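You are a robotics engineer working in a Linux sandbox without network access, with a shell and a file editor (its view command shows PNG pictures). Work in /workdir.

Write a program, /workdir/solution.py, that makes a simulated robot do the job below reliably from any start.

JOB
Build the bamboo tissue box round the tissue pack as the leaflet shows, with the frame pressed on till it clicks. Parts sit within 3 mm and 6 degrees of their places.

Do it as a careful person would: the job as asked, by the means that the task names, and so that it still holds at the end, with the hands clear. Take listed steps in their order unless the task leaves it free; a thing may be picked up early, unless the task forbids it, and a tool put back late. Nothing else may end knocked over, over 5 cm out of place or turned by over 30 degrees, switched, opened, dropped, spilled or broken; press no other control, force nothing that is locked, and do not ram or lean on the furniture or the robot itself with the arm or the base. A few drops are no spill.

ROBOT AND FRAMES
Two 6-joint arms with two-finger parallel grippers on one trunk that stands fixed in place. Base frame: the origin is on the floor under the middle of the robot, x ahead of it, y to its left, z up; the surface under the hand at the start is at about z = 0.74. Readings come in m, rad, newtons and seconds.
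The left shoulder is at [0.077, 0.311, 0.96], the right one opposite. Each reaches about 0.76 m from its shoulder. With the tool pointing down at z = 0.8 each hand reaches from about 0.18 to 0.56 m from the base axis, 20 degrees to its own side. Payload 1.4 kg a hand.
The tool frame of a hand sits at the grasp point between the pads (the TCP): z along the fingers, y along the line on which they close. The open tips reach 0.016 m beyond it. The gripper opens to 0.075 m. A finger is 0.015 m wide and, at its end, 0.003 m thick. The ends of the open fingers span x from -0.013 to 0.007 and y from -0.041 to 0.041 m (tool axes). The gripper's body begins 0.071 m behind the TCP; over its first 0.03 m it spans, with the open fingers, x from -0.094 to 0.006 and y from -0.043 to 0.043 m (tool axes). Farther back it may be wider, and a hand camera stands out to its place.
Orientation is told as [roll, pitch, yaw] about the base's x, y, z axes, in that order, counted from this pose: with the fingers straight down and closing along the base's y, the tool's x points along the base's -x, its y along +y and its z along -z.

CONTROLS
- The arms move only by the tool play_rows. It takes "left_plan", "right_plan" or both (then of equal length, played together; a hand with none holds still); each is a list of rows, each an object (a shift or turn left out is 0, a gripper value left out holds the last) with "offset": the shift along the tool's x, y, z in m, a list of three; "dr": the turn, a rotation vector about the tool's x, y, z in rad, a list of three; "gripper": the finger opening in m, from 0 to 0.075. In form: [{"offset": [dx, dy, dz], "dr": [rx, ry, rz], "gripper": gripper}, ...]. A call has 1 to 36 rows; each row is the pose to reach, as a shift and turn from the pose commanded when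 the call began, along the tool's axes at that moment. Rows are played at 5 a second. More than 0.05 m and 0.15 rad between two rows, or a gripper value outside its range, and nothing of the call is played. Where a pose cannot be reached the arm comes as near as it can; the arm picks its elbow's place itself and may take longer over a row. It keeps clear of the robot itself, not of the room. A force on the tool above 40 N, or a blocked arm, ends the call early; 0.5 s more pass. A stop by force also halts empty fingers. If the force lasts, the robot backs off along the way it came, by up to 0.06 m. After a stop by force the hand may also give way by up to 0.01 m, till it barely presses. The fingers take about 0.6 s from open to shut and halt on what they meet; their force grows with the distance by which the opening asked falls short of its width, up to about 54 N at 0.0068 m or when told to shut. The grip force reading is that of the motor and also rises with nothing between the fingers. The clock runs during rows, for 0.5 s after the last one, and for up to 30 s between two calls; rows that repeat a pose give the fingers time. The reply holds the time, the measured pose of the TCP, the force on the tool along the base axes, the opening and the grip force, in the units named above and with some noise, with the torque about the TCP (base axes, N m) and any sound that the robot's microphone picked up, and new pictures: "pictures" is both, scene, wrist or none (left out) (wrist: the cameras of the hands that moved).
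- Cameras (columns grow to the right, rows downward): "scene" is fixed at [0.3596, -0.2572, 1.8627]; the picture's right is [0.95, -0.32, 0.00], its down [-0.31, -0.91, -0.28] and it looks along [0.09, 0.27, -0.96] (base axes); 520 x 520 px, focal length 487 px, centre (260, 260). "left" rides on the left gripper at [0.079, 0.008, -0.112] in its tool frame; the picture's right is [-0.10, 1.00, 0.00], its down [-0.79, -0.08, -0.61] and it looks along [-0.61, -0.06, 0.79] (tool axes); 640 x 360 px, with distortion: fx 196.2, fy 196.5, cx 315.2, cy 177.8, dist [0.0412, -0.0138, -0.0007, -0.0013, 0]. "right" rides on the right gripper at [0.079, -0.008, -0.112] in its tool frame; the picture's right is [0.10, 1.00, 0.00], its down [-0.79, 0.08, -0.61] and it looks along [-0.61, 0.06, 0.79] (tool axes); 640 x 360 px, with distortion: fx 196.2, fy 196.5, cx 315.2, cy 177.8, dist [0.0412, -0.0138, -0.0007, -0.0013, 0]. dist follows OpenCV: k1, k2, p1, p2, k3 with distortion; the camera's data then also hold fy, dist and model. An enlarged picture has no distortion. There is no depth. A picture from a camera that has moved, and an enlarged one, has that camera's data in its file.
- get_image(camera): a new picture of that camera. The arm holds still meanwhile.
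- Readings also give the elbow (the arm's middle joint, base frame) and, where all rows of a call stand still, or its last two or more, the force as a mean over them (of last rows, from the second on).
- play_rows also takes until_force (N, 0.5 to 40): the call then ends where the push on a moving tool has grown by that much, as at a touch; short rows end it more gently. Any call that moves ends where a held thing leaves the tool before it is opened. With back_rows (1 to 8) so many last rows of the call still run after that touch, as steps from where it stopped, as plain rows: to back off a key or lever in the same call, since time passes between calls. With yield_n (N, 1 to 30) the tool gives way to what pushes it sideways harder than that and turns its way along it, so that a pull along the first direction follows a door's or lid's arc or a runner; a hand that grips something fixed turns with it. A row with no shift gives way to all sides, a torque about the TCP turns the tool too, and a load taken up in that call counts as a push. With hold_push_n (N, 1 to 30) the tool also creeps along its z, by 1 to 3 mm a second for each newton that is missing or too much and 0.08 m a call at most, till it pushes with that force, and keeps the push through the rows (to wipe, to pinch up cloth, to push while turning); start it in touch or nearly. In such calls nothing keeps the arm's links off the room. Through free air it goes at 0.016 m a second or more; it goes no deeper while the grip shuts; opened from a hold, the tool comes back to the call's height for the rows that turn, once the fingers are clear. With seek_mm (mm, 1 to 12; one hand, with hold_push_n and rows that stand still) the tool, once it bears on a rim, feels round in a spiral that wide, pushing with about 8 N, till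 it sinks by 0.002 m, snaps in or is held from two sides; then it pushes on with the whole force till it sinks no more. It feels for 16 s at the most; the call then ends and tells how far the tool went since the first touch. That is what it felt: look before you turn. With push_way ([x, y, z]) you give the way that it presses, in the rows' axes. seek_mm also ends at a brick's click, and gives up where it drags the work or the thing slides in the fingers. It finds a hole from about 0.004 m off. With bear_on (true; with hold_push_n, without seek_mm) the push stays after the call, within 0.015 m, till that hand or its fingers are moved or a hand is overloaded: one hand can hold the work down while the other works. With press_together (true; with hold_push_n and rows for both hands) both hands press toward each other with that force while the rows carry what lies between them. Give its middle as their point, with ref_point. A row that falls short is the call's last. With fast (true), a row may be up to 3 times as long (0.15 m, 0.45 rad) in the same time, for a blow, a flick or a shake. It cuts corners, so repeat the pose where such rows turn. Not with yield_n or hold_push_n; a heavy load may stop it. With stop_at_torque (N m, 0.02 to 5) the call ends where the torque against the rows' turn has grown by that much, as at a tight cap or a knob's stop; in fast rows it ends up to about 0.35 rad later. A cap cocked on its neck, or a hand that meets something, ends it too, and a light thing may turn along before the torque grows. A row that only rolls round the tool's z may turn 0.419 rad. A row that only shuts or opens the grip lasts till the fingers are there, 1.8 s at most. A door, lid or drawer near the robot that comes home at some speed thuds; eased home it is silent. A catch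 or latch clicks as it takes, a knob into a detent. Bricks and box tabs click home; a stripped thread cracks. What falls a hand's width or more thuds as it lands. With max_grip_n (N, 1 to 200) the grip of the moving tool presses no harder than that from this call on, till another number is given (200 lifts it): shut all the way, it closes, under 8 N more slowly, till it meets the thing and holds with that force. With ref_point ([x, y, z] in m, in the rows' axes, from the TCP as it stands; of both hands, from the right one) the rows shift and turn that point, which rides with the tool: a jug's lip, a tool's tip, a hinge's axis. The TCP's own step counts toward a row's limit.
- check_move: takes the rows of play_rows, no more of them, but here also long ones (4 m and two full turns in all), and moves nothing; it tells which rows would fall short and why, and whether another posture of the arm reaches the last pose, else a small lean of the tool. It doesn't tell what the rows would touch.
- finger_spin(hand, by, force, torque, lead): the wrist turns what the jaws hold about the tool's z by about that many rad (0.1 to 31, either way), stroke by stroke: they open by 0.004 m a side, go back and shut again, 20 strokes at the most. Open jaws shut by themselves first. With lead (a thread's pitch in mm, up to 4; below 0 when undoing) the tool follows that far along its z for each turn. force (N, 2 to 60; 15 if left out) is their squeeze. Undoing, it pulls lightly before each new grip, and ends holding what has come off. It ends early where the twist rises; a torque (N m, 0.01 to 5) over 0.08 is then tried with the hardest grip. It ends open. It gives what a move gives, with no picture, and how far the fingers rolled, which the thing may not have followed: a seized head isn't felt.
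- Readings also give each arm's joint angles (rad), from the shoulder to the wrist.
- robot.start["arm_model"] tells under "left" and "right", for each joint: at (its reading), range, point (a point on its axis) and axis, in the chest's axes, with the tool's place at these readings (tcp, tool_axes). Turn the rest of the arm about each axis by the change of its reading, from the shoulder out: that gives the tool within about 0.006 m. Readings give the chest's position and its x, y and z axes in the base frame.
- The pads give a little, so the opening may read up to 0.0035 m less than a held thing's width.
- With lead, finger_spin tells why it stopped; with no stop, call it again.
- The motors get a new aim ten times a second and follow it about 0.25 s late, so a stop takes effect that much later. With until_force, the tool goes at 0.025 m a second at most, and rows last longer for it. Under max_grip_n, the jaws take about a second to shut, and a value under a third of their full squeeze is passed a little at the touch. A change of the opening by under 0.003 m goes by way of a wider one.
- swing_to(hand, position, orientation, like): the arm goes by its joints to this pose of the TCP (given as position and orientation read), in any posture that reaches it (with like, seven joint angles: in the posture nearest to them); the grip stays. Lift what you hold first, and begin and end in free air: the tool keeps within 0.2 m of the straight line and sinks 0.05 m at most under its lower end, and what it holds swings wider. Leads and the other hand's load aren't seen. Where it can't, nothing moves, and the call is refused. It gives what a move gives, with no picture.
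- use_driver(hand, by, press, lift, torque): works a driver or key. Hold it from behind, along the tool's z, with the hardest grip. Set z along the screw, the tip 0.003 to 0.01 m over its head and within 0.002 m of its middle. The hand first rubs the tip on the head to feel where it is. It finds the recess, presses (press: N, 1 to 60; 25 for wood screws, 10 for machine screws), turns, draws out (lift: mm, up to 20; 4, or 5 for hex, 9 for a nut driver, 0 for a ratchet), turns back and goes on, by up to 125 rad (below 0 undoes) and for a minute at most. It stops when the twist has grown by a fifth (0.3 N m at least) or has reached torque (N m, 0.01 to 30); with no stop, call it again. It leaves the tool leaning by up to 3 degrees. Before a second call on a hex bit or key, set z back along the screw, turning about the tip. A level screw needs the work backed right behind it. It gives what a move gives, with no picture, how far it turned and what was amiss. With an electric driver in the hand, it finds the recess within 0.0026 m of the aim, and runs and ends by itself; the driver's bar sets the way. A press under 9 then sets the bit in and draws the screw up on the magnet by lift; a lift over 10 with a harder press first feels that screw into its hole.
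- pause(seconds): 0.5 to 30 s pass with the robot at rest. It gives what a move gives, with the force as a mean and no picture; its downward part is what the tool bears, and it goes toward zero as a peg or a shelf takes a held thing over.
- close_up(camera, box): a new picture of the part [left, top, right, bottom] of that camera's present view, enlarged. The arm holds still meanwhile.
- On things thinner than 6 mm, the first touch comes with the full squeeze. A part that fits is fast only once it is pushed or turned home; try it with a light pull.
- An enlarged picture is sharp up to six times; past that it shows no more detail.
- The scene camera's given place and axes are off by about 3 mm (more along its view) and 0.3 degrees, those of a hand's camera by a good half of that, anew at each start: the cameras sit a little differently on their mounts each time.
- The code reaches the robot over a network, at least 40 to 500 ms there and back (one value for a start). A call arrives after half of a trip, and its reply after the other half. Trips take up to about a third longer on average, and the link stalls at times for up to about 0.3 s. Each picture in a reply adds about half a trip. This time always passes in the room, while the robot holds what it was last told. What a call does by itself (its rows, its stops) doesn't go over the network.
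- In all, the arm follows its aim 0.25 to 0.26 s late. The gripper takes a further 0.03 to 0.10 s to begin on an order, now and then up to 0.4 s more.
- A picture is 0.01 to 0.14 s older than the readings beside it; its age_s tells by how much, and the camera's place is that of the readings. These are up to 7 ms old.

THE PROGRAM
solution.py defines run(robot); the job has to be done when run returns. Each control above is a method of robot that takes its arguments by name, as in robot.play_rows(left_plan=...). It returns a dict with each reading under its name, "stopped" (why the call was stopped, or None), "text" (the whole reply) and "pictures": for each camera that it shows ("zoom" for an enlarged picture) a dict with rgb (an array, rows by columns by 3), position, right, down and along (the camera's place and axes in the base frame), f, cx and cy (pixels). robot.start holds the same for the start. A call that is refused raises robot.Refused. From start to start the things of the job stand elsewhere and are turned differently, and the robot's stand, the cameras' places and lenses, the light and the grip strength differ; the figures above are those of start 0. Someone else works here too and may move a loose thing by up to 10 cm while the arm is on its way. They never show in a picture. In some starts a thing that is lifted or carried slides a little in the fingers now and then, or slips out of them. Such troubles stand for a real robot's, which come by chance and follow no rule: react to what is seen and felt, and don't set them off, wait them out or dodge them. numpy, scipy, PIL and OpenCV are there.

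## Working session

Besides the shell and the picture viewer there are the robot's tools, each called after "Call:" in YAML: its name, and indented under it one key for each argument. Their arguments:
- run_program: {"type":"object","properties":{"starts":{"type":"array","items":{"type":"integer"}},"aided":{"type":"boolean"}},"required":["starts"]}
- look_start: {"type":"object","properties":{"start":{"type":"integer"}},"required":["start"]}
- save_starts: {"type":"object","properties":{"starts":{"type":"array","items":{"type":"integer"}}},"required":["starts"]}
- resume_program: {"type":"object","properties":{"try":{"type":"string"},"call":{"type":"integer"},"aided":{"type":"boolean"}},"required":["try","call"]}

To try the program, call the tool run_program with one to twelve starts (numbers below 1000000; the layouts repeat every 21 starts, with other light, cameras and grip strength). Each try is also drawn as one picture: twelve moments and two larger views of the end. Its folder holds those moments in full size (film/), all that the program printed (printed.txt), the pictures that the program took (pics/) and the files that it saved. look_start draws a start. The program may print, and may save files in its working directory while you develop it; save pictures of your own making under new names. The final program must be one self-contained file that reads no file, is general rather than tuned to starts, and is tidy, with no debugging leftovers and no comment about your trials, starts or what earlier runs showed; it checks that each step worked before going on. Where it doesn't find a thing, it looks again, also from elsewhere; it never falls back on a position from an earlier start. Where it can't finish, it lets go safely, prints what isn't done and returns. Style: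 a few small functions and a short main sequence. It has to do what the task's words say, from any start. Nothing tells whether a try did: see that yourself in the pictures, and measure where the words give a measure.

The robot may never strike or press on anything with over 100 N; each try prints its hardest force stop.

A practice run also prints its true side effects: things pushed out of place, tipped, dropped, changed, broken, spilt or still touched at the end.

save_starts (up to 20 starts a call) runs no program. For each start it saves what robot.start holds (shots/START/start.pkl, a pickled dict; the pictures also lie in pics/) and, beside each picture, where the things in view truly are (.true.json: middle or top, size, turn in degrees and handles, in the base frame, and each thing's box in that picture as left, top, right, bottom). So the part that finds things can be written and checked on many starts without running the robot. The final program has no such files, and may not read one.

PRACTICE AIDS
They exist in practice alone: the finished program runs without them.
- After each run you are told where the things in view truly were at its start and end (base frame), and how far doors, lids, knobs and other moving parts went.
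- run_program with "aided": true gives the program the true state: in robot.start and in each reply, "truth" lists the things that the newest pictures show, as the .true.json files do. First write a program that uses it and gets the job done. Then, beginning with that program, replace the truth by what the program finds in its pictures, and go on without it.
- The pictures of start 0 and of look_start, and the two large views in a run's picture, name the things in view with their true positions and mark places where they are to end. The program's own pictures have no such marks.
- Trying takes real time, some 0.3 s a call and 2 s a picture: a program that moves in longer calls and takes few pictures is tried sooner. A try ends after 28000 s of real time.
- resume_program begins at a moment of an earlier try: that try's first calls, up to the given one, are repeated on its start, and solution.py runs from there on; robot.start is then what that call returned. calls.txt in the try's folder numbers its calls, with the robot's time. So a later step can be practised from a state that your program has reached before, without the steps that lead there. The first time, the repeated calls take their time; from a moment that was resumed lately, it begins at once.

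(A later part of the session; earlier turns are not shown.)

```bash
cd /workdir; sed -n '46,330p' src/d_bench.py
```

```text
    if kind == "rack":
        kinds = ("short panel", "short panel", "long panel", "long panel")
        return [body] + [Body(k, at @ flat(0, y / 1000, 0.006), body) for k, y in zip(kinds, RACK_PLACES)]
    return [body]


def moved_to(group, at):
    motion = at @ inv(group[0].pose)
    return [Body(body.kind, motion @ body.pose) for body in group]


def shadow(view, points):
    """Where the camera sees these points against the table."""
    eye = view.camera[:3, 3]
    return eye + (points - eye) * (TABLE - eye[2]) / (points[:, 2:] - eye[2])


def plan_view(view):
    """The picture's colours, laid out on the table's grid."""
    spots = np.dstack([*(np.indices(GRID) * CELL + NEAR_CORNER[:, None, None]), np.full(GRID, TABLE)])
    pixels = view.project(spots)
    return sample(view.colours, pixels) * view.inside(pixels, 0)[..., None].astype(np.float32)


def likely_poses(view, colours, group, count=3):
    """The poses at which the group's silhouette best matches the plan view."""
    start, half = group[0].pose, 80
    contrast = np.maximum(colours[..., WOOD], colours[..., WHITE] * (len(group) > 1)) - colours[..., GREEN]
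    if group[0].shape.colour == WHITE:
        contrast = colours[..., WHITE] - colours[..., GREEN]
    found = []
    for yaw in np.arange(-12, 12) * math.pi / 24:
        at = pose(start[:3, 3], rot(Z * yaw) @ start[:3, :3])
        inner = np.zeros((2 * half + 1,) * 2, np.float32)
        for body in moved_to(group, at):
            for solid in body.solids():
                paint(inner, ((shadow(view, solid) - at[:3, 3])[:, :2] / CELL).round() + half, 1)
        rim = grown(inner, 0.008) - inner
        score = cv2.filter2D(contrast, -1, inner / inner.sum() - rim / rim.sum(), borderType=cv2.BORDER_CONSTANT)
        for _ in range(count):
            cell = np.array(np.unravel_index(score.argmax(), GRID))
            found.append((score.max(), pose((*(cell * CELL + NEAR_CORNER), at[2, 3]), at[:3, :3])))
            cv2.circle(score, (int(cell[1]), int(cell[0])), 25, -9, -1)
    best = []
    for score, at in sorted(found, key=lambda pair: -pair[0]):
        if score > 0.6 and len(best) < count and all(norm(at[:3, 3] - other[:3, 3]) > 0.04 for other in best):
            best.append(at)
    return best


def box_round(pixels, size, least, aspect=1.0):
    """A part of a picture that holds these pixels, to be enlarged."""
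    low, high = np.clip(pixels.min(axis=0), 0, size), np.clip(pixels.max(axis=0), 0, size)
    extent = np.minimum(max(least, *((high - low) * (1, aspect))) / np.array([1, aspect]), size)
    corner = np.clip((low + high - extent) / 2, 0, size - extent)
    return [int(v) for v in (*corner, *(corner + extent))]


def fit_group(view, group, others, shift, turn):
    """Fits a thing and what stands in it to a picture; gives the share of its edges found, and its parts' poses."""
    middle = pose(group[0].pose[:3, 3])
    scale = Freedom(group, middle, np.r_[0.006 * (middle - view.camera)[:3, 3], 0, 0, 0][:, None])
    whole = Freedom(group, middle, (shift, shift, 0, 0, 0, turn))
    fit = Fit(view, group + others, [scale, whole] + [Freedom([body], body.pose, slack(body)) for body in group[1:]])
    return fit.support(*group), [inv(fit.motions()[0]) @ fit.pose_of(body) for body in group]


class Relief:
    """The heights of some bodies over the table's grid, with a narrow and with a wide margin round them."""

    def __init__(self, bodies):
        heights = np.full(GRID, TABLE, np.float32)
        for solid in sorted((solid for body in bodies for solid in body.solids()), key=lambda s: s[:, 2].max()):
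            paint(heights, cells(solid), float(solid[:, 2].max()))
        self.narrow, self.wide = grown(heights, 0.002), grown(heights, 0.008) + 0.005

    def clears(self, points, wide=False):
        rows, columns = cells(points).T
        return bool((points[:, 2] > (self.wide if wide else self.narrow)[rows, columns]).all())


class Overhead:
    """The fixed camera."""

    def __init__(self, robot):
        self.robot, self.view, self.first = robot, None, None

    def overview(self):
        self.view = View(self.robot.get_image(camera="scene")["pictures"]["scene"])
        self.first = self.first or self.view
        return self.view

    def changes(self, view):
        """For each pixel of a close-up, whether anything has changed about there since the first picture."""
        change = cv2.dilate(ramp(norm(self.view.tint - self.first.tint, axis=2), 0.12, 0.25), np.ones((5, 5)))
        pixels = np.indices(view.size[::-1])[::-1].reshape(2, -1).T
        return sample(change, self.view.project(view.camera[:3, 3] + view.rays(pixels)).reshape(*view.size[::-1], 2))

    def picture(self, points):
        pixels = self.view.project(points)
        box = box_round(np.vstack([pixels - 8, pixels + 8]), self.view.size, max(88, 0.2 * self.view.f))
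        return View(self.robot.close_up(camera="scene", box=box)["pictures"]["zoom"])


class Bench:
    """The things on the table, as last seen."""

    def __init__(self):
        self.bodies = []

    def all(self, *kinds):
        return [body for body in self.bodies if body.kind in kinds]

    def group(self, body):
        return [body] + [other for other in self.bodies if other.base is body]

    def without(self, *bodies):
        return [body for body in self.bodies if body not in bodies]

    def shift(self, body, at):
        motion = at @ inv(body.pose)
        for member in self.group(body):
            member.pose = motion @ member.pose

    def drop(self, body):
        """Takes a part to have fallen straight down on what lies under it."""
        body.pose, body.base, body.fallen = landed(body.kind, body.pose, Z, self.without(body)), None, True

    def rest(self, body, sight):
        """Moves a fallen part along the line of sight to where it would rest, if it was seen about there."""
        at = landed(body.kind, body.pose, sight, self.without(body))
        if np.abs(Body(body.kind, at).points() - body.points()).max() < 0.0045:
            body.pose, body.fallen = at, at[2, 3] > TABLE + 0.001 or not upright(at)

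    def search(self, camera, view, colours, group):
        """Looks for a group all over the table; gives the close-up in which it was found, or None."""
        others, known, kind, trials = self.without(*group), group[0] in self.bodies, group[0].kind, []
        quarters, halves = (0, 1) if kind in ("rack", "board") else (0,), (0, 2) if kind == "rack" and not known else (0,)
        skips = (0, -0.055, 0.055) if kind == "stand" else (0,)
        for at in likely_poses(view, colours, moved_to(group, levelled(group[0].pose))):
            guesses = [turned(at, k) @ pose(X * skip) for k in quarters for skip in skips]
            trials += [fit_group(view, moved_to(group, guess), others, 0.006, 0.08) for guess in guesses]
            if max(support for support, _ in trials) > 0.8:
                break
        for rough, (at, *_) in sorted(trials, key=lambda trial: -trial[0])[:2]:
            near = camera.picture(np.vstack([body.points() for body in moved_to(group, at)]))
            fits = [fit_group(near, moved_to(group, turned(at, k)), others, 0.003, 0.04) for k in halves]
            support, poses = max(fits, key=lambda trial: trial[0])
            print("search", kind, np.round([t[0] for t in trials], 2), np.round([t[0] for t in fits], 2))  # DEBUG
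            if support + max(0, rough - 0.8) > 0.68:
                for body, at in zip(group, [guessed.pose for guessed in moved_to(group, poses[0])] if known else poses):
                    body.pose = at
                return near
        return None

    def survey(self, camera, kinds):
        """Finds those of these things that are not yet known or have been moved; gives the kinds still missing."""
        view = camera.overview()
        colours, sought, missing = plan_view(view), [], []
        blank_out(view, colours, [body for body in self.bodies if (body.base or body).kind not in kinds and body.pose[2, 3] < TABLE + 0.02])
        for kind in kinds:
            known = self.all(kind)
            if not known:
                sought.append(as_packed(kind, flat(0.5, 0, TABLE)))
            else:
                group = self.group(known[0])
                support, poses = fit_group(view, group, self.without(*group), 0.003, 0.03)
                print("still", kind, round(support, 2), mm(gap_between(poses[0], group[0].pose)))  # DEBUG
                if support > (0.75 if len(group) == 1 else 0.6) and norm(gap_between(poses[0], group[0].pose)[:3]) < 0.005:
                    blank_out(view, colours, group)
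                else:
                    sought.append(group)
        for group in sought:
            near = self.search(camera, view, colours, group)
            if near is None:
                missing.append(group[0].kind)
                continue
            blank_out(view, colours, group)
            if group[0] not in self.bodies:
                self.bodies += group
                for post in [body for body in group if body.kind == "post"]:
                    post.pose = find_grooves(near, post, self.without(post)).pose
        return missing


def blank_out(view, colours, bodies):
    for body in bodies:
        for solid in body.solids():
            paint(colours, cells(shadow(view, solid)), (0, 0, 0, 1))


def fit_alone(view, body, at, others):
    """Fits a part to a picture from this pose; for a post it also tells how well the notches in its ends were found."""
    guess = Body(body.kind, at)
    fit = Fit(view, [guess] + others, [Freedom([guess], at, slack(body))])
    x, y, z = np.abs(apply(inv(at), fit.rest) * 1000 - Z * 37.5).T
    notches = (np.minimum(x, y) < 2.8) & (np.abs(z - 37.5) < 0.1)
    return Match(fit.support(guess), fit.pose_of(guess), fit.support(guess, among=notches))


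def find_grooves(view, post, others, trust=0.0):
    """The best match of all the ways in which a post can face; the way assumed so far starts with this much trust."""
    best = []
    for end in [post.pose] if upright(post.pose) else [post.pose, post.pose @ pose(Z * 0.075, rot(X * math.pi))]:
        matches = [fit_alone(view, post, turned(end, quarter), others) for quarter in range(4)]
        print("grooves", np.round([m.support for m in matches], 2), np.round([m.notches for m in matches], 2))  # DEBUG
        best.append(max(matches, key=lambda match: match.support / 2 + match.notches + trust * (match is matches[0])))
    return max(best, key=lambda match: match.support)


# ---------------------------------------------------------------- parts that have fallen


def landed(kind, at, way, others):
    """Where a part lies once it has come down along this line on its nearest face, far enough to be borne under its middle."""
    axes, box, heights = np.vstack([at[:3, :3].T, -at[:3, :3].T]), hull_points(kind), Relief(others).narrow
    lean = np.cross(axes[axes[:, 2].argmax()], Z)
    level = rot(lean * math.asin(norm(lean)) / (norm(lean) + 1e-9)) @ at[:3, :3]
    at = pose(apply(at, box.mean(axis=0)) - level @ box.mean(axis=0), level)
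    levels = apply(at, box)[:, 2]
    underside = box[levels < levels.min() + 1e-4]
    for height in np.linspace(TABLE + 0.12, TABLE, 121):
        trial = shifted(at, way / way[2] * (height - levels.min()))
        borne = underside[heights[tuple(cells(apply(trial, underside)).T)] > height - 0.0005]
        if len(borne) and (np.abs(borne.mean(axis=0) - underside.mean(axis=0)) < np.ptp(underside, axis=0) / 4 + 1e-6).all():
            break
    return trial


def askew(post, holes):
    """Poses in which a post may have come to stand at the nearest of these holes: on its rim, or leaning in it."""
    hole = min(holes, key=lambda at: norm(gap_between(at, post.pose) / FALLEN))
    ways = [rot(Z * k * math.pi / 4) @ X for k in range(8)]
    stances = ((0.006, 0.01, 0), (0.013, 0.01, 0), (0, 0.002, 0.2))
    return [hole @ pose(way * out + Z * up, rot(way * lean)) for way in ways for out, up, lean in stances]


def aligned(view, bodies):
    """Corrects a picture's camera by the bodies in it; gives copies of them, moved to where it shows them."""
    groups = [[body] + [other for other in bodies if other.base is body] for body in bodies if not body.base]
    freedoms = [Freedom(group, group[0].pose, (0.0015, 0.0015, 0, 0, 0, 0.015)) for group in groups]
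    fit = Fit(view, bodies, [Freedom(bodies, np.eye(4), (0.005, 0.005, 0.008, 0, 0, 0))] + freedoms)
    back = inv(fit.motions()[0])
    view.camera = back @ view.camera
    return [Body(body.kind, back @ fit.pose_of(body)) for body in bodies]


def new_edges(view, changes, bodies, colour):
    """The sharp edges of a colour that are new in a picture and not due to the bodies, as cosine and sine of their doubled angle."""
    down, right = np.gradient(view.tint, axis=(0, 1))
    edges = ((right + 1j * down) ** 2).sum(axis=2)
    sharp = ramp(cv2.morphologyEx(np.abs(edges) ** 0.5, cv2.MORPH_TOPHAT, np.ones((7, 7))), 0.015, 0.08)
    edges *= changes * sharp * cv2.dilate(view.colours[..., colour], np.ones((3, 3))) / (np.abs(edges) + 1e-9)
    edges = np.dstack([edges.real, edges.imag])
    for pixel in view.project(Outline(view, bodies).points):
        cv2.circle(edges, pixel.round().astype(int), 3, (0, 0), -1)
    return edges


def new_patches(view, bodies, kind):
    """How much each pixel's colour speaks for a part of this kind besides the bodies; posts are redder than the other wood."""
    colour, due = SHAPES[kind].colour, np.zeros(view.size[::-1], np.uint8)
    for solid in (solid for body in bodies if body.shape.colour == colour for solid in body.solids()):
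        paint(due, view.project(solid).round()[:, ::-1], 1)
    red = np.clip(12 * (view.tint[..., 0] - view.tint[..., 1] - 0.45), -0.5, 0.5) * (kind == "post")
    return view.colours[..., colour] * np.where(due, 1 + red, 1.6) - 1


def templates(view, body):
    """The edges and the patch that a body adds to a picture of half size, about the pixel of its middle."""
    outline, middle = Outline(view, [body]), view.project(body.points().mean(axis=0))
    half = int(np.abs(view.project(body.points()) - middle).max() / 2) + 2
    edges, patch = np.zeros((2 * half + 1,) * 2, np.complex64), np.zeros((2 * half + 1,) * 2, np.float32)
    offsets = ((view.project(outline.points) - middle) / 2).round().astype(int) + half
    np.add.at(edges, tuple(offsets.T[::-1]), (outline.normals @ (1, 1j)) ** 2 * outline.weights)
    for solid in body.solids():
        paint(patch, ((view.project(solid) - middle) / 2).round()[:, ::-1] + half, 1)
    return edges.real, edges.imag, patch * float(outline.weights.sum() / patch.sum() / 2)


def likely_falls(camera, kind, centre, others):
    """For each way in which a part may be turned, how well it explains a picture of this place at best, and in which pose."""
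    view = camera.picture(centre + 0.24 * np.array([X, -X, Y, -Y]))
    changes, others = camera.changes(view), aligned(view, others)
    images = cv2.split(cv2.pyrDown(np.dstack([new_edges(view, changes, others, SHAPES[kind].colour), new_patches(view, others, kind)])))
```

```bash
cd /workdir && cat src/d_bench.py
```

```text
# ---------------------------------------------------------------- what lies where on the table

NEAR_CORNER, FAR_CORNER = np.array([0.1, -0.76]), np.array([0.96, 0.76])
CELL = 0.002
GRID = tuple(((FAR_CORNER - NEAR_CORNER) / CELL).round().astype(int))
SLACK = {"post": (0.3, 0.3, 0, 5, 5, 25), "short panel": (1.5, 0.5, 0, 20, 0, 5), "long panel": (1.5, 0.5, 0, 20, 0, 5)}
FALLEN = (7, 7, 7, 80, 80, 80)
PANELS = ("short panel", "long panel")
LOOSE = ("frame", "lid", "stand", "rack", "board", "plate", "pack")
Match = namedtuple("Match", "support pose notches")


class Trouble(Exception):
    """A step did not go as planned."""


def cells(points):
    return np.clip(((points[..., :2] - NEAR_CORNER) / CELL).round().astype(int), 0, np.array(GRID) - 1)


def paint(image, indices, value):
    cv2.fillConvexPoly(image, cv2.convexHull(indices[:, ::-1].astype(np.int32)), value)


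def grown(image, width):
    size = 2 * round(width / CELL) + 1
    return cv2.dilate(image, cv2.getStructuringElement(cv2.MORPH_ELLIPSE, (size, size)))


def slack(body):
    """How far a body may lie from where it was last seen: shifts and turns along its own axes."""
    return np.array(FALLEN if body.fallen else SLACK.get(body.kind, (1.2, 1.2, 0, 0, 0, 12))) / 1000


def levelled(at, height=TABLE):
    return flat(*at[:2, 3], height, yaw_of(at))


def as_packed(kind, at):
    """A thing as it comes with the kit, with the parts that stand in it."""
    body = Body(kind, at)
    if kind == "stand":
        return [body] + [Body("post", at @ flat(x / 1000, 0, 0.018), body) for x in STAND_PLACES]
    if kind == "rack":
        kinds = ("short panel", "short panel", "long panel", "long panel")
        return [body] + [Body(k, at @ flat(0, y / 1000, 0.006), body) for k, y in zip(kinds, RACK_PLACES)]
    return [body]


def moved_to(group, at):
    motion = at @ inv(group[0].pose)
    return [Body(body.kind, motion @ body.pose) for body in group]


def shadow(view, points):
    """Where the camera sees these points against the table."""
    eye = view.camera[:3, 3]
    return eye + (points - eye) * (TABLE - eye[2]) / (points[:, 2:] - eye[2])


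def plan_view(view):
    """The picture's colours, laid out on the table's grid."""
    spots = np.dstack([*(np.indices(GRID) * CELL + NEAR_CORNER[:, None, None]), np.full(GRID, TABLE)])
    pixels = view.project(spots)
    return sample(view.colours, pixels) * view.inside(pixels, 0)[..., None].astype(np.float32)


def likely_poses(view, colours, group, count=3):
    """The poses at which the group's silhouette best matches the plan view."""
    start, half = group[0].pose, 80
    contrast = np.maximum(colours[..., WOOD], colours[..., WHITE] * (len(group) > 1)) - colours[..., GREEN]
    if group[0].shape.colour == WHITE:
        contrast = colours[..., WHITE] - colours[..., GREEN]
    found = []
    for yaw in np.arange(-12, 12) * math.pi / 24:
        at = pose(start[:3, 3], rot(Z * yaw) @ start[:3, :3])
        inner = np.zeros((2 * half + 1,) * 2, np.float32)
        for body in moved_to(group, at):
            for solid in body.solids():
                paint(inner, ((shadow(view, solid) - at[:3, 3])[:, :2] / CELL).round() + half, 1)
        rim = grown(inner, 0.008) - inner
        score = cv2.filter2D(contrast, -1, inner / inner.sum() - rim / rim.sum(), borderType=cv2.BORDER_CONSTANT)
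        for _ in range(count):
            cell = np.array(np.unravel_index(score.argmax(), GRID))
            found.append((score.max(), pose((*(cell * CELL + NEAR_CORNER), at[2, 3]), at[:3, :3])))
            cv2.circle(score, (int(cell[1]), int(cell[0])), 25, -9, -1)
    best = []
    for score, at in sorted(found, key=lambda pair: -pair[0]):
        if score > 0.6 and len(best) < count and all(norm(at[:3, 3] - other[:3, 3]) > 0.04 for other in best):
            best.append(at)
    return best


def box_round(pixels, size, least, aspect=1.0):
    """A part of a picture that holds these pixels, to be enlarged."""
    low, high = np.clip(pixels.min(axis=0), 0, size), np.clip(pixels.max(axis=0), 0, size)
    extent = np.minimum(max(least, *((high - low) * (1, aspect))) / np.array([1, aspect]), size)
    corner = np.clip((low + high - extent) / 2, 0, size - extent)
    return [int(v) for v in (*corner, *(corner + extent))]


def fit_group(view, group, others, shift, turn):
    """Fits a thing and what stands in it to a picture; gives the share of its edges found, and its parts' poses."""
    middle = pose(group[0].pose[:3, 3])
    scale = Freedom(group, middle, np.r_[0.006 * (middle - view.camera)[:3, 3], 0, 0, 0][:, None])
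    whole = Freedom(group, middle, (shift, shift, 0, 0, 0, turn))
    fit = Fit(view, group + others, [scale, whole] + [Freedom([body], body.pose, slack(body)) for body in group[1:]])
    return fit.support(*group), [inv(fit.motions()[0]) @ fit.pose_of(body) for body in group]


class Relief:
    """The heights of some bodies over the table's grid, with a narrow and with a wide margin round them."""

    def __init__(self, bodies):
        heights = np.full(GRID, TABLE, np.float32)
        for solid in sorted((solid for body in bodies for solid in body.solids()), key=lambda s: s[:, 2].max()):
            paint(heights, cells(solid), float(solid[:, 2].max()))
        self.narrow, self.wide = grown(heights, 0.002), grown(heights, 0.008) + 0.005

    def clears(self, points, wide=False):
        rows, columns = cells(points).T
        return bool((points[:, 2] > (self.wide if wide else self.narrow)[rows, columns]).all())


class Overhead:
    """The fixed camera."""

    def __init__(self, robot):
        self.robot, self.view, self.first = robot, None, None

    def overview(self):
        self.view = View(self.robot.get_image(camera="scene")["pictures"]["scene"])
        self.first = self.first or self.view
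        return self.view

    def changes(self, view):
        """For each pixel of a close-up, whether anything has changed about there since the first picture."""
        change = cv2.dilate(ramp(norm(self.view.tint - self.first.tint, axis=2), 0.12, 0.25), np.ones((5, 5)))
        pixels = np.indices(view.size[::-1])[::-1].reshape(2, -1).T
        return sample(change, self.view.project(view.camera[:3, 3] + view.rays(pixels)).reshape(*view.size[::-1], 2))

    def picture(self, points):
        pixels = self.view.project(points)
        box = box_round(np.vstack([pixels - 8, pixels + 8]), self.view.size, max(88, 0.2 * self.view.f))
        return View(self.robot.close_up(camera="scene", box=box)["pictures"]["zoom"])


class Bench:
    """The things on the table, as last seen."""

    def __init__(self):
        self.bodies = []

    def all(self, *kinds):
        return [body for body in self.bodies if body.kind in kinds]

    def group(self, body):
        return [body] + [other for other in self.bodies if other.base is body]

    def without(self, *bodies):
        return [body for body in self.bodies if body not in bodies]

    def shift(self, body, at):
        motion = at @ inv(body.pose)
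        for member in self.group(body):
            member.pose = motion @ member.pose

    def drop(self, body):
        """Takes a part to have fallen straight down on what lies under it."""
        body.pose, body.base, body.fallen = landed(body.kind, body.pose, Z, self.without(body)), None, True

    def rest(self, body, sight):
        """Moves a fallen part along the line of sight to where it would rest, if it was seen about there."""
        at = landed(body.kind, body.pose, sight, self.without(body))
        if np.abs(Body(body.kind, at).points() - body.points()).max() < 0.0045:
            body.pose, body.fallen = at, at[2, 3] > TABLE + 0.001 or not upright(at)

    def search(self, camera, view, colours, group):
        """Looks for a group all over the table; gives the close-up in which it was found, or None."""
        others, known, kind, trials = self.without(*group), group[0] in self.bodies, group[0].kind, []
        quarters, halves = (0, 1) if kind in ("rack", "board") else (0,), (0, 2) if kind == "rack" and not known else (0,)
        skips = (0, -0.055, 0.055) if kind == "stand" else (0,)
        for at in likely_poses(view, colours, moved_to(group, levelled(group[0].pose))):
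            guesses = [turned(at, k) @ pose(X * skip) for k in quarters for skip in skips]
            trials += [fit_group(view, moved_to(group, guess), others, 0.006, 0.08) for guess in guesses]
            if max(support for support, _ in trials) > 0.8:
                break
        for rough, (at, *_) in sorted(trials, key=lambda trial: -trial[0])[:2]:
            near = camera.picture(np.vstack([body.points() for body in moved_to(group, at)]))
            fits = [fit_group(near, moved_to(group, turned(at, k)), others, 0.003, 0.04) for k in halves]
            support, poses = max(fits, key=lambda trial: trial[0])
            print("search", kind, np.round([t[0] for t in trials], 2), np.round([t[0] for t in fits], 2))  # DEBUG
            if support + max(0, rough - 0.8) > 0.68:
                for body, at in zip(group, [guessed.pose for guessed in moved_to(group, poses[0])] if known else poses):
                    body.pose = at
                return near
        return None

    def survey(self, camera, kinds):
        """Finds those of these things that are not yet known or have been moved; gives the kinds still missing."""
        view = camera.overview()
        colours, sought, missing = plan_view(view), [], []
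        blank_out(view, colours, [body for body in self.bodies if (body.base or body).kind not in kinds and body.pose[2, 3] < TABLE + 0.02])
        for kind in kinds:
            known = self.all(kind)
            if not known:
                sought.append(as_packed(kind, flat(0.5, 0, TABLE)))
            else:
                group = self.group(known[0])
                support, poses = fit_group(view, group, self.without(*group), 0.003, 0.03)
                print("still", kind, round(support, 2), mm(gap_between(poses[0], group[0].pose)))  # DEBUG
                if support > (0.75 if len(group) == 1 else 0.6) and norm(gap_between(poses[0], group[0].pose)[:3]) < 0.005:
                    blank_out(view, colours, group)
                else:
                    sought.append(group)
        for group in sought:
            near = self.search(camera, view, colours, group)
            if near is None:
                missing.append(group[0].kind)
                continue
            blank_out(view, colours, group)
            if group[0] not in self.bodies:
                self.bodies += group
                for post in [body for body in group if body.kind == "post"]:
                    post.pose = find_grooves(near, post, self.without(post)).pose
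        return missing


def blank_out(view, colours, bodies):
    for body in bodies:
        for solid in body.solids():
            paint(colours, cells(shadow(view, solid)), (0, 0, 0, 1))


def fit_alone(view, body, at, others):
    """Fits a part to a picture from this pose; for a post it also tells how well the notches in its ends were found."""
    guess = Body(body.kind, at)
    fit = Fit(view, [guess] + others, [Freedom([guess], at, slack(body))])
    x, y, z = np.abs(apply(inv(at), fit.rest) * 1000 - Z * 37.5).T
    notches = (np.minimum(x, y) < 2.8) & (np.abs(z - 37.5) < 0.1)
    return Match(fit.support(guess), fit.pose_of(guess), fit.support(guess, among=notches))


def find_grooves(view, post, others, trust=0.0):
    """The best match of all the ways in which a post can face; the way assumed so far starts with this much trust."""
    best = []
    for end in [post.pose] if upright(post.pose) else [post.pose, post.pose @ pose(Z * 0.075, rot(X * math.pi))]:
        matches = [fit_alone(view, post, turned(end, quarter), others) for quarter in range(4)]
        print("grooves", np.round([m.support for m in matches], 2), np.round([m.notches for m in matches], 2))  # DEBUG
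        best.append(max(matches, key=lambda match: match.support / 2 + match.notches + trust * (match is matches[0])))
    return max(best, key=lambda match: match.support)


# ---------------------------------------------------------------- parts that have fallen


def landed(kind, at, way, others):
    """Where a part lies once it has come down along this line on its nearest face, far enough to be borne under its middle."""
    axes, box, heights = np.vstack([at[:3, :3].T, -at[:3, :3].T]), hull_points(kind), Relief(others).narrow
    lean = np.cross(axes[axes[:, 2].argmax()], Z)
    level = rot(lean * math.asin(norm(lean)) / (norm(lean) + 1e-9)) @ at[:3, :3]
    at = pose(apply(at, box.mean(axis=0)) - level @ box.mean(axis=0), level)
    levels = apply(at, box)[:, 2]
    underside = box[levels < levels.min() + 1e-4]
    for height in np.linspace(TABLE + 0.12, TABLE, 121):
        trial = shifted(at, way / way[2] * (height - levels.min()))
        borne = underside[heights[tuple(cells(apply(trial, underside)).T)] > height - 0.0005]
        if len(borne) and (np.abs(borne.mean(axis=0) - underside.mean(axis=0)) < np.ptp(underside, axis=0) / 4 + 1e-6).all():
            break
    return trial


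def askew(post, holes):
    """Poses in which a post may have come to stand at the nearest of these holes: on its rim, or leaning in it."""
    hole = min(holes, key=lambda at: norm(gap_between(at, post.pose) / FALLEN))
    ways = [rot(Z * k * math.pi / 4) @ X for k in range(8)]
    stances = ((0.006, 0.01, 0), (0.013, 0.01, 0), (0, 0.002, 0.2))
    return [hole @ pose(way * out + Z * up, rot(way * lean)) for way in ways for out, up, lean in stances]


def aligned(view, bodies):
    """Corrects a picture's camera by the bodies in it; gives copies of them, moved to where it shows them."""
    groups = [[body] + [other for other in bodies if other.base is body] for body in bodies if not body.base]
    freedoms = [Freedom(group, group[0].pose, (0.0015, 0.0015, 0, 0, 0, 0.015)) for group in groups]
    fit = Fit(view, bodies, [Freedom(bodies, np.eye(4), (0.005, 0.005, 0.008, 0, 0, 0))] + freedoms)
    back = inv(fit.motions()[0])
    view.camera = back @ view.camera
    return [Body(body.kind, back @ fit.pose_of(body)) for body in bodies]


def new_edges(view, changes, bodies, colour):
    """The sharp edges of a colour that are new in a picture and not due to the bodies, as cosine and sine of their doubled angle."""
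    down, right = np.gradient(view.tint, axis=(0, 1))
    edges = ((right + 1j * down) ** 2).sum(axis=2)
    sharp = ramp(cv2.morphologyEx(np.abs(edges) ** 0.5, cv2.MORPH_TOPHAT, np.ones((7, 7))), 0.015, 0.08)
    edges *= changes * sharp * cv2.dilate(view.colours[..., colour], np.ones((3, 3))) / (np.abs(edges) + 1e-9)
    edges = np.dstack([edges.real, edges.imag])
    for pixel in view.project(Outline(view, bodies).points):
        cv2.circle(edges, pixel.round().astype(int), 3, (0, 0), -1)
    return edges


def new_patches(view, bodies, kind):
    """How much each pixel's colour speaks for a part of this kind besides the bodies; posts are redder than the other wood."""
    colour, due = SHAPES[kind].colour, np.zeros(view.size[::-1], np.uint8)
    for solid in (solid for body in bodies if body.shape.colour == colour for solid in body.solids()):
        paint(due, view.project(solid).round()[:, ::-1], 1)
    red = np.clip(12 * (view.tint[..., 0] - view.tint[..., 1] - 0.45), -0.5, 0.5) * (kind == "post")
    return view.colours[..., colour] * np.where(due, 1 + red, 1.6) - 1


def templates(view, body):
    """The edges and the patch that a body adds to a picture of half size, about the pixel of its middle."""
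    outline, middle = Outline(view, [body]), view.project(body.points().mean(axis=0))
    half = int(np.abs(view.project(body.points()) - middle).max() / 2) + 2
    edges, patch = np.zeros((2 * half + 1,) * 2, np.complex64), np.zeros((2 * half + 1,) * 2, np.float32)
    offsets = ((view.project(outline.points) - middle) / 2).round().astype(int) + half
    np.add.at(edges, tuple(offsets.T[::-1]), (outline.normals @ (1, 1j)) ** 2 * outline.weights)
    for solid in body.solids():
        paint(patch, ((view.project(solid) - middle) / 2).round()[:, ::-1] + half, 1)
    return edges.real, edges.imag, patch * float(outline.weights.sum() / patch.sum() / 2)


def likely_falls(camera, kind, centre, others):
    """For each way in which a part may be turned, how well it explains a picture of this place at best, and in which pose."""
    view = camera.picture(centre + 0.24 * np.array([X, -X, Y, -Y]))
    changes, others = camera.changes(view), aligned(view, others)
    images = cv2.split(cv2.pyrDown(np.dstack([new_edges(view, changes, others, SHAPES[kind].colour), new_patches(view, others, kind)])))
    eye, middle = view.camera[:3, 3], np.vstack(SHAPES[kind].corners).mean(axis=0)
    for lean, yaw in itertools.product((0, math.pi / 2) if kind == "post" else (0,), np.arange(48) * math.pi / 48):
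        turn = rot(Z * yaw) @ rot(X * lean)
        spot = centre + Z * (turn @ middle)[2]
        kernels = templates(view, Body(kind, pose(spot - turn @ middle, turn)))
        score = sum(cv2.filter2D(image, -1, kernel, borderType=cv2.BORDER_CONSTANT) for image, kernel in zip(images, kernels))
        _, peak, _, pixel = cv2.minMaxLoc(score)
        ray = view.rays(2 * np.array([pixel]))[0]
        yield peak, pose(eye + ray * (spot[2] - eye[2]) / ray[2] - turn @ middle, turn)


def find_at(camera, body, poses, others):
    """Tells whether a fallen part lies at one of these poses, and if so puts it there."""
    view = camera.picture(np.vstack([Body(body.kind, at).points() for at in poses]))
    others = aligned(view, others)
    fits = [(fit_alone(view, body, at, others), at) for at in poses]
    print("   find_at", body.kind, [(round(float(m.support), 2), round(float(norm((m.pose - at)[:3, 3]) * 1000))) for m, at in fits])  # DEBUG
    fits = [(match.support, at) for match, at in fits if match.support > 0.75 and norm((match.pose - at)[:2, 3]) < 0.01]
    if fits:
        body.pose = max(fits, key=lambda fit: fit[0])[1]
    return bool(fits)


def examine(camera, kind, at, others):
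    """Looks closely at a likely pose of a fallen part; gives the share of its own edges found, and where it then lies."""
    view = camera.picture(Body(kind, at).points())
    others, sight = aligned(view, others), apply(at, hull_points(kind)).mean(axis=0) - view.camera[:3, 3]
    guess, quarters = Body(kind, at, fallen=True), (0, 0.33, 0.67) if kind == "post" and upright(at) else (0,)
    matches = [fit_alone(view, guess, landed(kind, turned(at, quarter), sight, others), others) for quarter in quarters]
    guess.pose = max(matches, key=lambda match: match.support).pose
    if kind == "post":
        guess.pose = find_grooves(view, guess, others).pose
    fit = Fit(view, [guess] + others, [Freedom([guess], guess.pose, slack(guess) / 4)])
    own = KDTree(view.project(Outline(view, others).points)).query(fit.pixels(fit.amount))[0] > 5
    print("   anywhere", kind, round(fit.support(guess), 2), round(fit.support(guess, among=own), 2), guess.pose[:3, 3] * 1000, upright(guess.pose))  # DEBUG
    return fit.support(guess, among=own), landed(kind, fit.pose_of(guess), sight, others)


def find_anywhere(camera, body, others):
    """Looks all over the table for a fallen part, and closely at the likeliest places; tells whether it was found."""
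    matches, tried, best = [], [], 0.64
    for x, y in [body.pose[:2, 3], *itertools.product((0.36, 0.66), (-0.36, 0, 0.36))]:
        matches += likely_falls(camera, body.kind, np.array([x, y, TABLE + 0.015]), others)
    matches = [(peak / (0.3 + norm((at - body.pose)[:2, 3])), at) for peak, at in matches if at[0, 3] < 0.81]
    for _, at in sorted(matches, key=lambda match: -match[0]):
        if len(tried) < 6 and best < 0.85 and all(norm(gap_between(at, other) / (0.02, 0.02, 1, 1, 1, 1.6)) > 1 for other in tried):
            tried.append(at)
            support, at = examine(camera, body.kind, at, others)
            if support > best:
                best, body.pose = support, at
    return best > 0.64
```

```bash
cd /workdir && cat src/g_steps.py
```

```text
# ---------------------------------------------------------------- handling one part

SQUEEZE = {"pack": 20}
SETTLED = (0.002, 0.002, 0.002, 0.02, 0.02, 0.04)
ROCKING = ((0.009, 0), (0.012, 0.003), (0.018, -0.003), (0.021, 0))

# For each seat, in mm, four heights over its bottom: its rim, where a try pushes to, where the part has entered, and where
# it may be let go; then the play along and across the part. With FREE play, nothing but the aim sets the part.
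Seat = namedtuple("Seat", "rim probe entered home along across")
FREE = 9
SEATS = {kind: Seat(*np.array(sizes) / 1000) for kind, sizes in {
    "pack": (6, -1, 3, 3, FREE, 1.5), "post": (10, 3, 6, 5, 1.1, 1.1), "plate": (0, -2, 5, 5, FREE, FREE),
    "short panel": (75, 69.5, 72.5, 3.5, 2, 0.6), "long panel": (75, 69.5, 72.5, 3.5, 2, 0.6), "frame": (8, 3, 7, 7, 1.5, 1.5),
    "lid": (6, 0, 3, 3, 2, 2), "rack": (14, 5, 11.5, 8, 2, 0.7)}.items()}


def seat_in(base, kind):
    return SEATS["rack" if base.kind == "rack" else kind]


def unguided(kind):
    return np.array([SEATS[kind].along, SEATS[kind].across]) == FREE / 1000


def above(arm, tool, height):
    raised = arm.within_reach(shifted(tool, Z * height), 0.01)
    if raised is None:
        raise Trouble("no room above")
    return raised


def must_see(arm, *bodies, **options):
    if not arm.look(*bodies, **options):
        raise Trouble(f"the {bodies[0].kind} is not where it was")


def check_grooves(arm, post):
    found = find_grooves(arm.view, post, arm.bench.without(post) + gripper(arm.tool, arm.gap), 0.04).pose
    axis = 0 if upright(post.pose) else 2
    if found[:3, axis] @ post.pose[:3, axis] < 0.5:
        post.pose = found
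        if post is arm.load:
            arm.grip = arm.first_grip = inv(arm.tool) @ found
            arm.grasp = arm.grasp._replace(tool=inv(arm.grip))
        raise Trouble("the post faces another way")


def hover(arm, body, hold, gap):
    """Brings the hand over a pose on a part, looking at it from high up and again from near."""
    for least in (400, 320):
        before = body.pose
        way, others = arm.way_up(body.pose @ hold, arm.cargo()), Relief(arm.bench.without(arm.load, *arm.bench.group(body)))
        if way is None or arm.room(way[0]) < 0 or not arm.fits(way[0], gap, others):
            raise Trouble(f"the {body.kind} has been moved")
        if least == 400:
            arm.travel(way[-1], gap=None if arm.load else gap)
            must_see(arm, body.base or body, least=least)
        else:
            arm.follow(way[:1:-1] or way[-1:], pace=0.02, rest=1)
            arm.note_lag()
            must_see(arm, body, least=least)
    if norm(gap_between(body.pose, before)[:2]) > 0.01:
        raise Trouble(f"the {body.kind} has been moved")
    if body.kind == "post":
        check_grooves(arm, body)


def descend(arm, body, hold):
    """Lowers the fingers round a part; if one of them lands on it, they try again a little to either side."""
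    strays = []
    for aside in (0, 0, 0.0012, -0.0012, 0.0022, -0.0022, 0):
        goal = body.pose @ hold @ pose(Y * (aside - np.mean(strays or 0)))
        arm.steer(above(arm, goal, 0.016 if strays else 0.024))
        arm.feel(goal, 12)
        miss = gap_between(arm.tool, goal)
        strays.append(miss[:3] @ goal[:3, 1])
        print("   at", mm(miss), body.kind, round((inv(body.pose @ hold) @ arm.tool)[1, 3] * 1000, 1), aside)  # DEBUG
        if miss[2] < 0.0032:
            return
        arm.steer(above(arm, goal, miss[2] + 0.006))
        if miss[2] > 0.009:
            break
    raise Trouble(f"the fingers met something above the {body.kind}")


def grip(arm, body, grasp):
    hover(arm, body, grasp.tool, grasp.gap)
    descend(arm, body, grasp.tool)
    arm.set_gap(0.0, max_grip_n=SQUEEZE.get(body.kind, 200))
    if not arm.closed_on(grasp):
        arm.set_gap(grasp.gap)
        raise Trouble(f"the fingers did not close on the {body.kind}")
    arm.grasp = grasp


def pick(body, move):
    arm, lift = move.arm, 0.008 + (seat_in(body.base, body.kind).rim if body.base else 0.014 * body.fallen)
    grip(arm, body, move.grasp)
    miss = gap_between(inv(arm.tool) @ body.pose @ move.grasp.tool, np.eye(4)) * (1, 0, 1, 0, 1, 0)
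    arm.grip = arm.first_grip = nudged(np.eye(4), miss) @ inv(move.grasp.tool)
    arm.load, body.base, body.fallen = body, None, False
    arm.line(shifted(arm.true(arm.command), Z * lift), pace=0.005)
    if arm.look(body) and body.kind == "post" and not upright(body.pose):
        check_grooves(arm, body)


def release(arm):
    arm.load = None
    arm.set_gap(arm.grasp.gap)
    arm.line(above(arm, arm.tool, 0.03), pace=0.01)


def set_down(arm, place):
    body = arm.load
    arm.travel(above(arm, place @ inv(arm.grip), 0.015))
    arm.look(body)
    arm.feel(shifted(place, -Z * 0.002) @ inv(arm.grip), 8)
    if body.points()[:, 2].min() > TABLE + {"lid": 0.011, "post": 0.016}.get(body.kind, 0.005):
        raise Trouble(f"something lies under the {body.kind}")
    release(arm)
    body.pose, body.fallen = landed(body.kind, body.pose, Z, []), body.kind in HOLDERS
    if not body.fallen:
        must_see(arm, body, loose={body: PUSHED / 4})


class Search:
    """Guesses at how far a seat lies off the aim (along, across, turned), weighed by the tries that missed it."""

    def __init__(self, kind, seat):
        half = np.vstack(SHAPES[kind].corners).max(axis=0)
        self.play = np.vstack([(np.array([1, 0, s * half[1]]) / seat.along, np.array([0, 1, s * half[0]]) / seat.across) for s in (-1, 1)])
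        self.guesses = np.random.default_rng(0).standard_t(3, (800, 3)) * (0.0005, 0.0005, 0.005)
        self.weights, self.aim, self.strays = np.ones(800), np.zeros(3), [np.zeros(3)]

    def fits(self, offset):
        return np.abs((self.guesses - offset) @ self.play.T).max(axis=1) < 1

    def missed(self, tried):
        """Aims anew at the likeliest guess, allowing for how the hand has strayed from its aims."""
        self.weights *= np.where(self.fits(tried), 0.15, 0.99)
        self.strays.append(tried - self.aim)
        likeliest = max(self.guesses, key=lambda guess: self.weights @ self.fits(guess) - norm(guess[:2]) * 1000)
        self.aim = likeliest - np.mean(self.strays, axis=0)


def lower_in(arm, base, place):
    """Tries about a seat till the part in hand sinks into it."""
    body, levels = arm.load, seat_in(base, arm.load.kind)
    search, trim, foot = Search(body.kind, levels), np.zeros(3), np.vstack(body.shape.corners) * (1, 1, 0)

    def goal(height, offset=(0, 0, 0)):
        return base.pose @ place @ flat(offset[0], offset[1], height, offset[2]) @ inv(arm.grip)

    def miss():
        return gap_between(inv(base.pose @ place) @ body.pose, np.eye(4))[[0, 1, 5]]

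    def sinks(height, enough, offset, **options):
        arm.steer(goal(height, offset), **options)
        print("   down", round(height * 1000), "top", round(apply(inv(base.pose @ place) @ body.pose, foot)[:, 2].max() * 1000, 1), "off", mm(np.r_[offset[:2], 0, 0, 0, offset[2]])[[0, 1, 5]], mm(gap_between(inv(base.pose @ place) @ body.pose, np.eye(4))), arm.force)  # DEBUG
        return apply(inv(base.pose @ place) @ body.pose, foot)[:, 2].max() < enough

    def runs_freely(offset, unloaded):
        """A panel must not bear on a post's top. It is then rocked, so that an end that has pushed a post aside finds the groove."""
        if body.kind in PANELS and base.kind == "board":
            if arm.force[2] > unloaded + 4.5:
                return False
            arm.follow([nudged(goal(levels.rim - depth, offset + Y * aside), arm.lag) for depth, aside in ROCKING], pace=0.0015)
        return True

    arm.travel(above(arm, goal(levels.rim), 0.025))
    must_see(arm, base, body)
    for attempt in range(7 if body.kind in PANELS else 12):
        if arm.steer(goal(levels.rim + 0.005)) or gap_between(arm.tool, goal(levels.rim))[2] > 0.011:
            raise Trouble(f"the {body.kind} meets something above its seat")
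        arm.note_lag()
        if attempt % 3 == 0 or body.kind in PANELS:
            must_see(arm, base, body)
        offset, unloaded = search.aim + trim, arm.force[2]
        arm.steer(goal(levels.rim + 0.002, offset))
        tried = miss()
        print("   tried", mm(np.r_[tried[:2], 0, 0, 0, tried[2]])[[0, 1, 5]], "grip", mm(gap_between(arm.grip, inv(arm.grasp.tool))))  # DEBUG
        entered = sinks(levels.probe, levels.entered, offset) and runs_freely(offset, unloaded)
        if entered and sinks(-0.002, levels.home, offset, until_force=15):
            off = miss()[:2] * unguided(body.kind)
            if norm(off) < 0.001 + 0.0001 * attempt:
                return
            trim[:2] -= 0.7 * off
        else:
            search.missed(tried)
        arm.steer(goal(levels.rim + 0.005, offset))
        if arm.adrift:
            arm.settle(arm.command)
    raise Trouble(f"the {body.kind} does not go in")


def in_place(body, at):
    miss, leeway = gap_between(body.pose, at), 0.002 if unguided(body.kind).any() else 0.003
    return norm(miss[:2]) < leeway and abs(miss[2]) < min(SEATS[body.kind].home, 0.005) and norm(miss[3:]) < 0.06


def sits_well(arm, body, place):
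    """Looks at a part that has been let go, if need be from farther up too."""
    base = body.base
    for rise in (0, 0.03):
        if rise:
            arm.line(above(arm, arm.tool, rise), pace=0.01)
        body.pose = base.pose @ place
        seen = arm.look(base, body, loose={body: SETTLED})
        print("SEATED", body.kind, seen, mm(gap_between(inv(base.pose) @ body.pose, place)))  # DEBUG
        if seen and in_place(body, base.pose @ place):
            body.pose = base.pose @ place
            return True
    return False


def seat(arm, at, base):
    body, place = arm.load, inv(base.pose) @ at
    lower_in(arm, base, place)
    release(arm)
    body.base = base
    if not sits_well(arm, body, place) and body.kind != "frame":
        body.pose, body.base, body.fallen = levelled(body.pose, max(body.pose[2, 3], TABLE + place[2, 3])), None, True
        raise Trouble(f"the {body.kind} does not sit in its place")


def drag(body, pull):
    """Draws a part over the table; tells whether it was then seen about where it should be."""
    arm, hold = pull.arm, inv(body.pose) @ pull.tool
    hover(arm, body, hold, 0.0)
    descend(arm, body, hold)
    start = shifted(body.pose @ hold, -Z * 0.005)
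    arm.steer(start)
    arm.feel(shifted(start, pull.stroke), 20)
    arm.line(above(arm, arm.tool, 0.03), pace=0.01)
    body.pose = shifted(body.pose, pull.stroke * (1 - 0.012 / norm(pull.stroke)))
    return arm.look(body, loose={body: PUSHED}, least=480)


def tow(holder, move):
    arm, shift = move.arm, move.place[:3, 3] - holder.pose[:3, 3]
    grip(arm, holder, move.grasp)
    start = arm.tool
    arm.feel(shifted(holder.pose @ move.grasp.tool, shift), 18)
    arm.bench.shift(holder, shifted(holder.pose, gap_between(arm.tool, start)[:3] * (1, 1, 0)))
    release(arm)
    must_see(arm, holder, loose={holder: PUSHED / 4}, least=400)


def let_go(arm):
    """Lowers what the hand holds till it rests on something, and opens."""
    body = arm.load
    arm.feel(shifted(arm.tool, Z * (TABLE - body.points()[:, 2].min())), 8)
    release(arm)
    arm.bench.drop(body)


def press(arm, body, hold):
    """Presses on a part with shut fingertips; the soft arm turns the depth of the command into force."""
    hover(arm, body, hold, 0.0)
    arm.steer(shifted(body.pose @ hold, Z * 0.004))
    arm.steer(shifted(body.pose @ hold, -Z * 0.015), pace=0.002, rest=2)
    arm.line(above(arm, body.pose @ hold, 0.02))
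```

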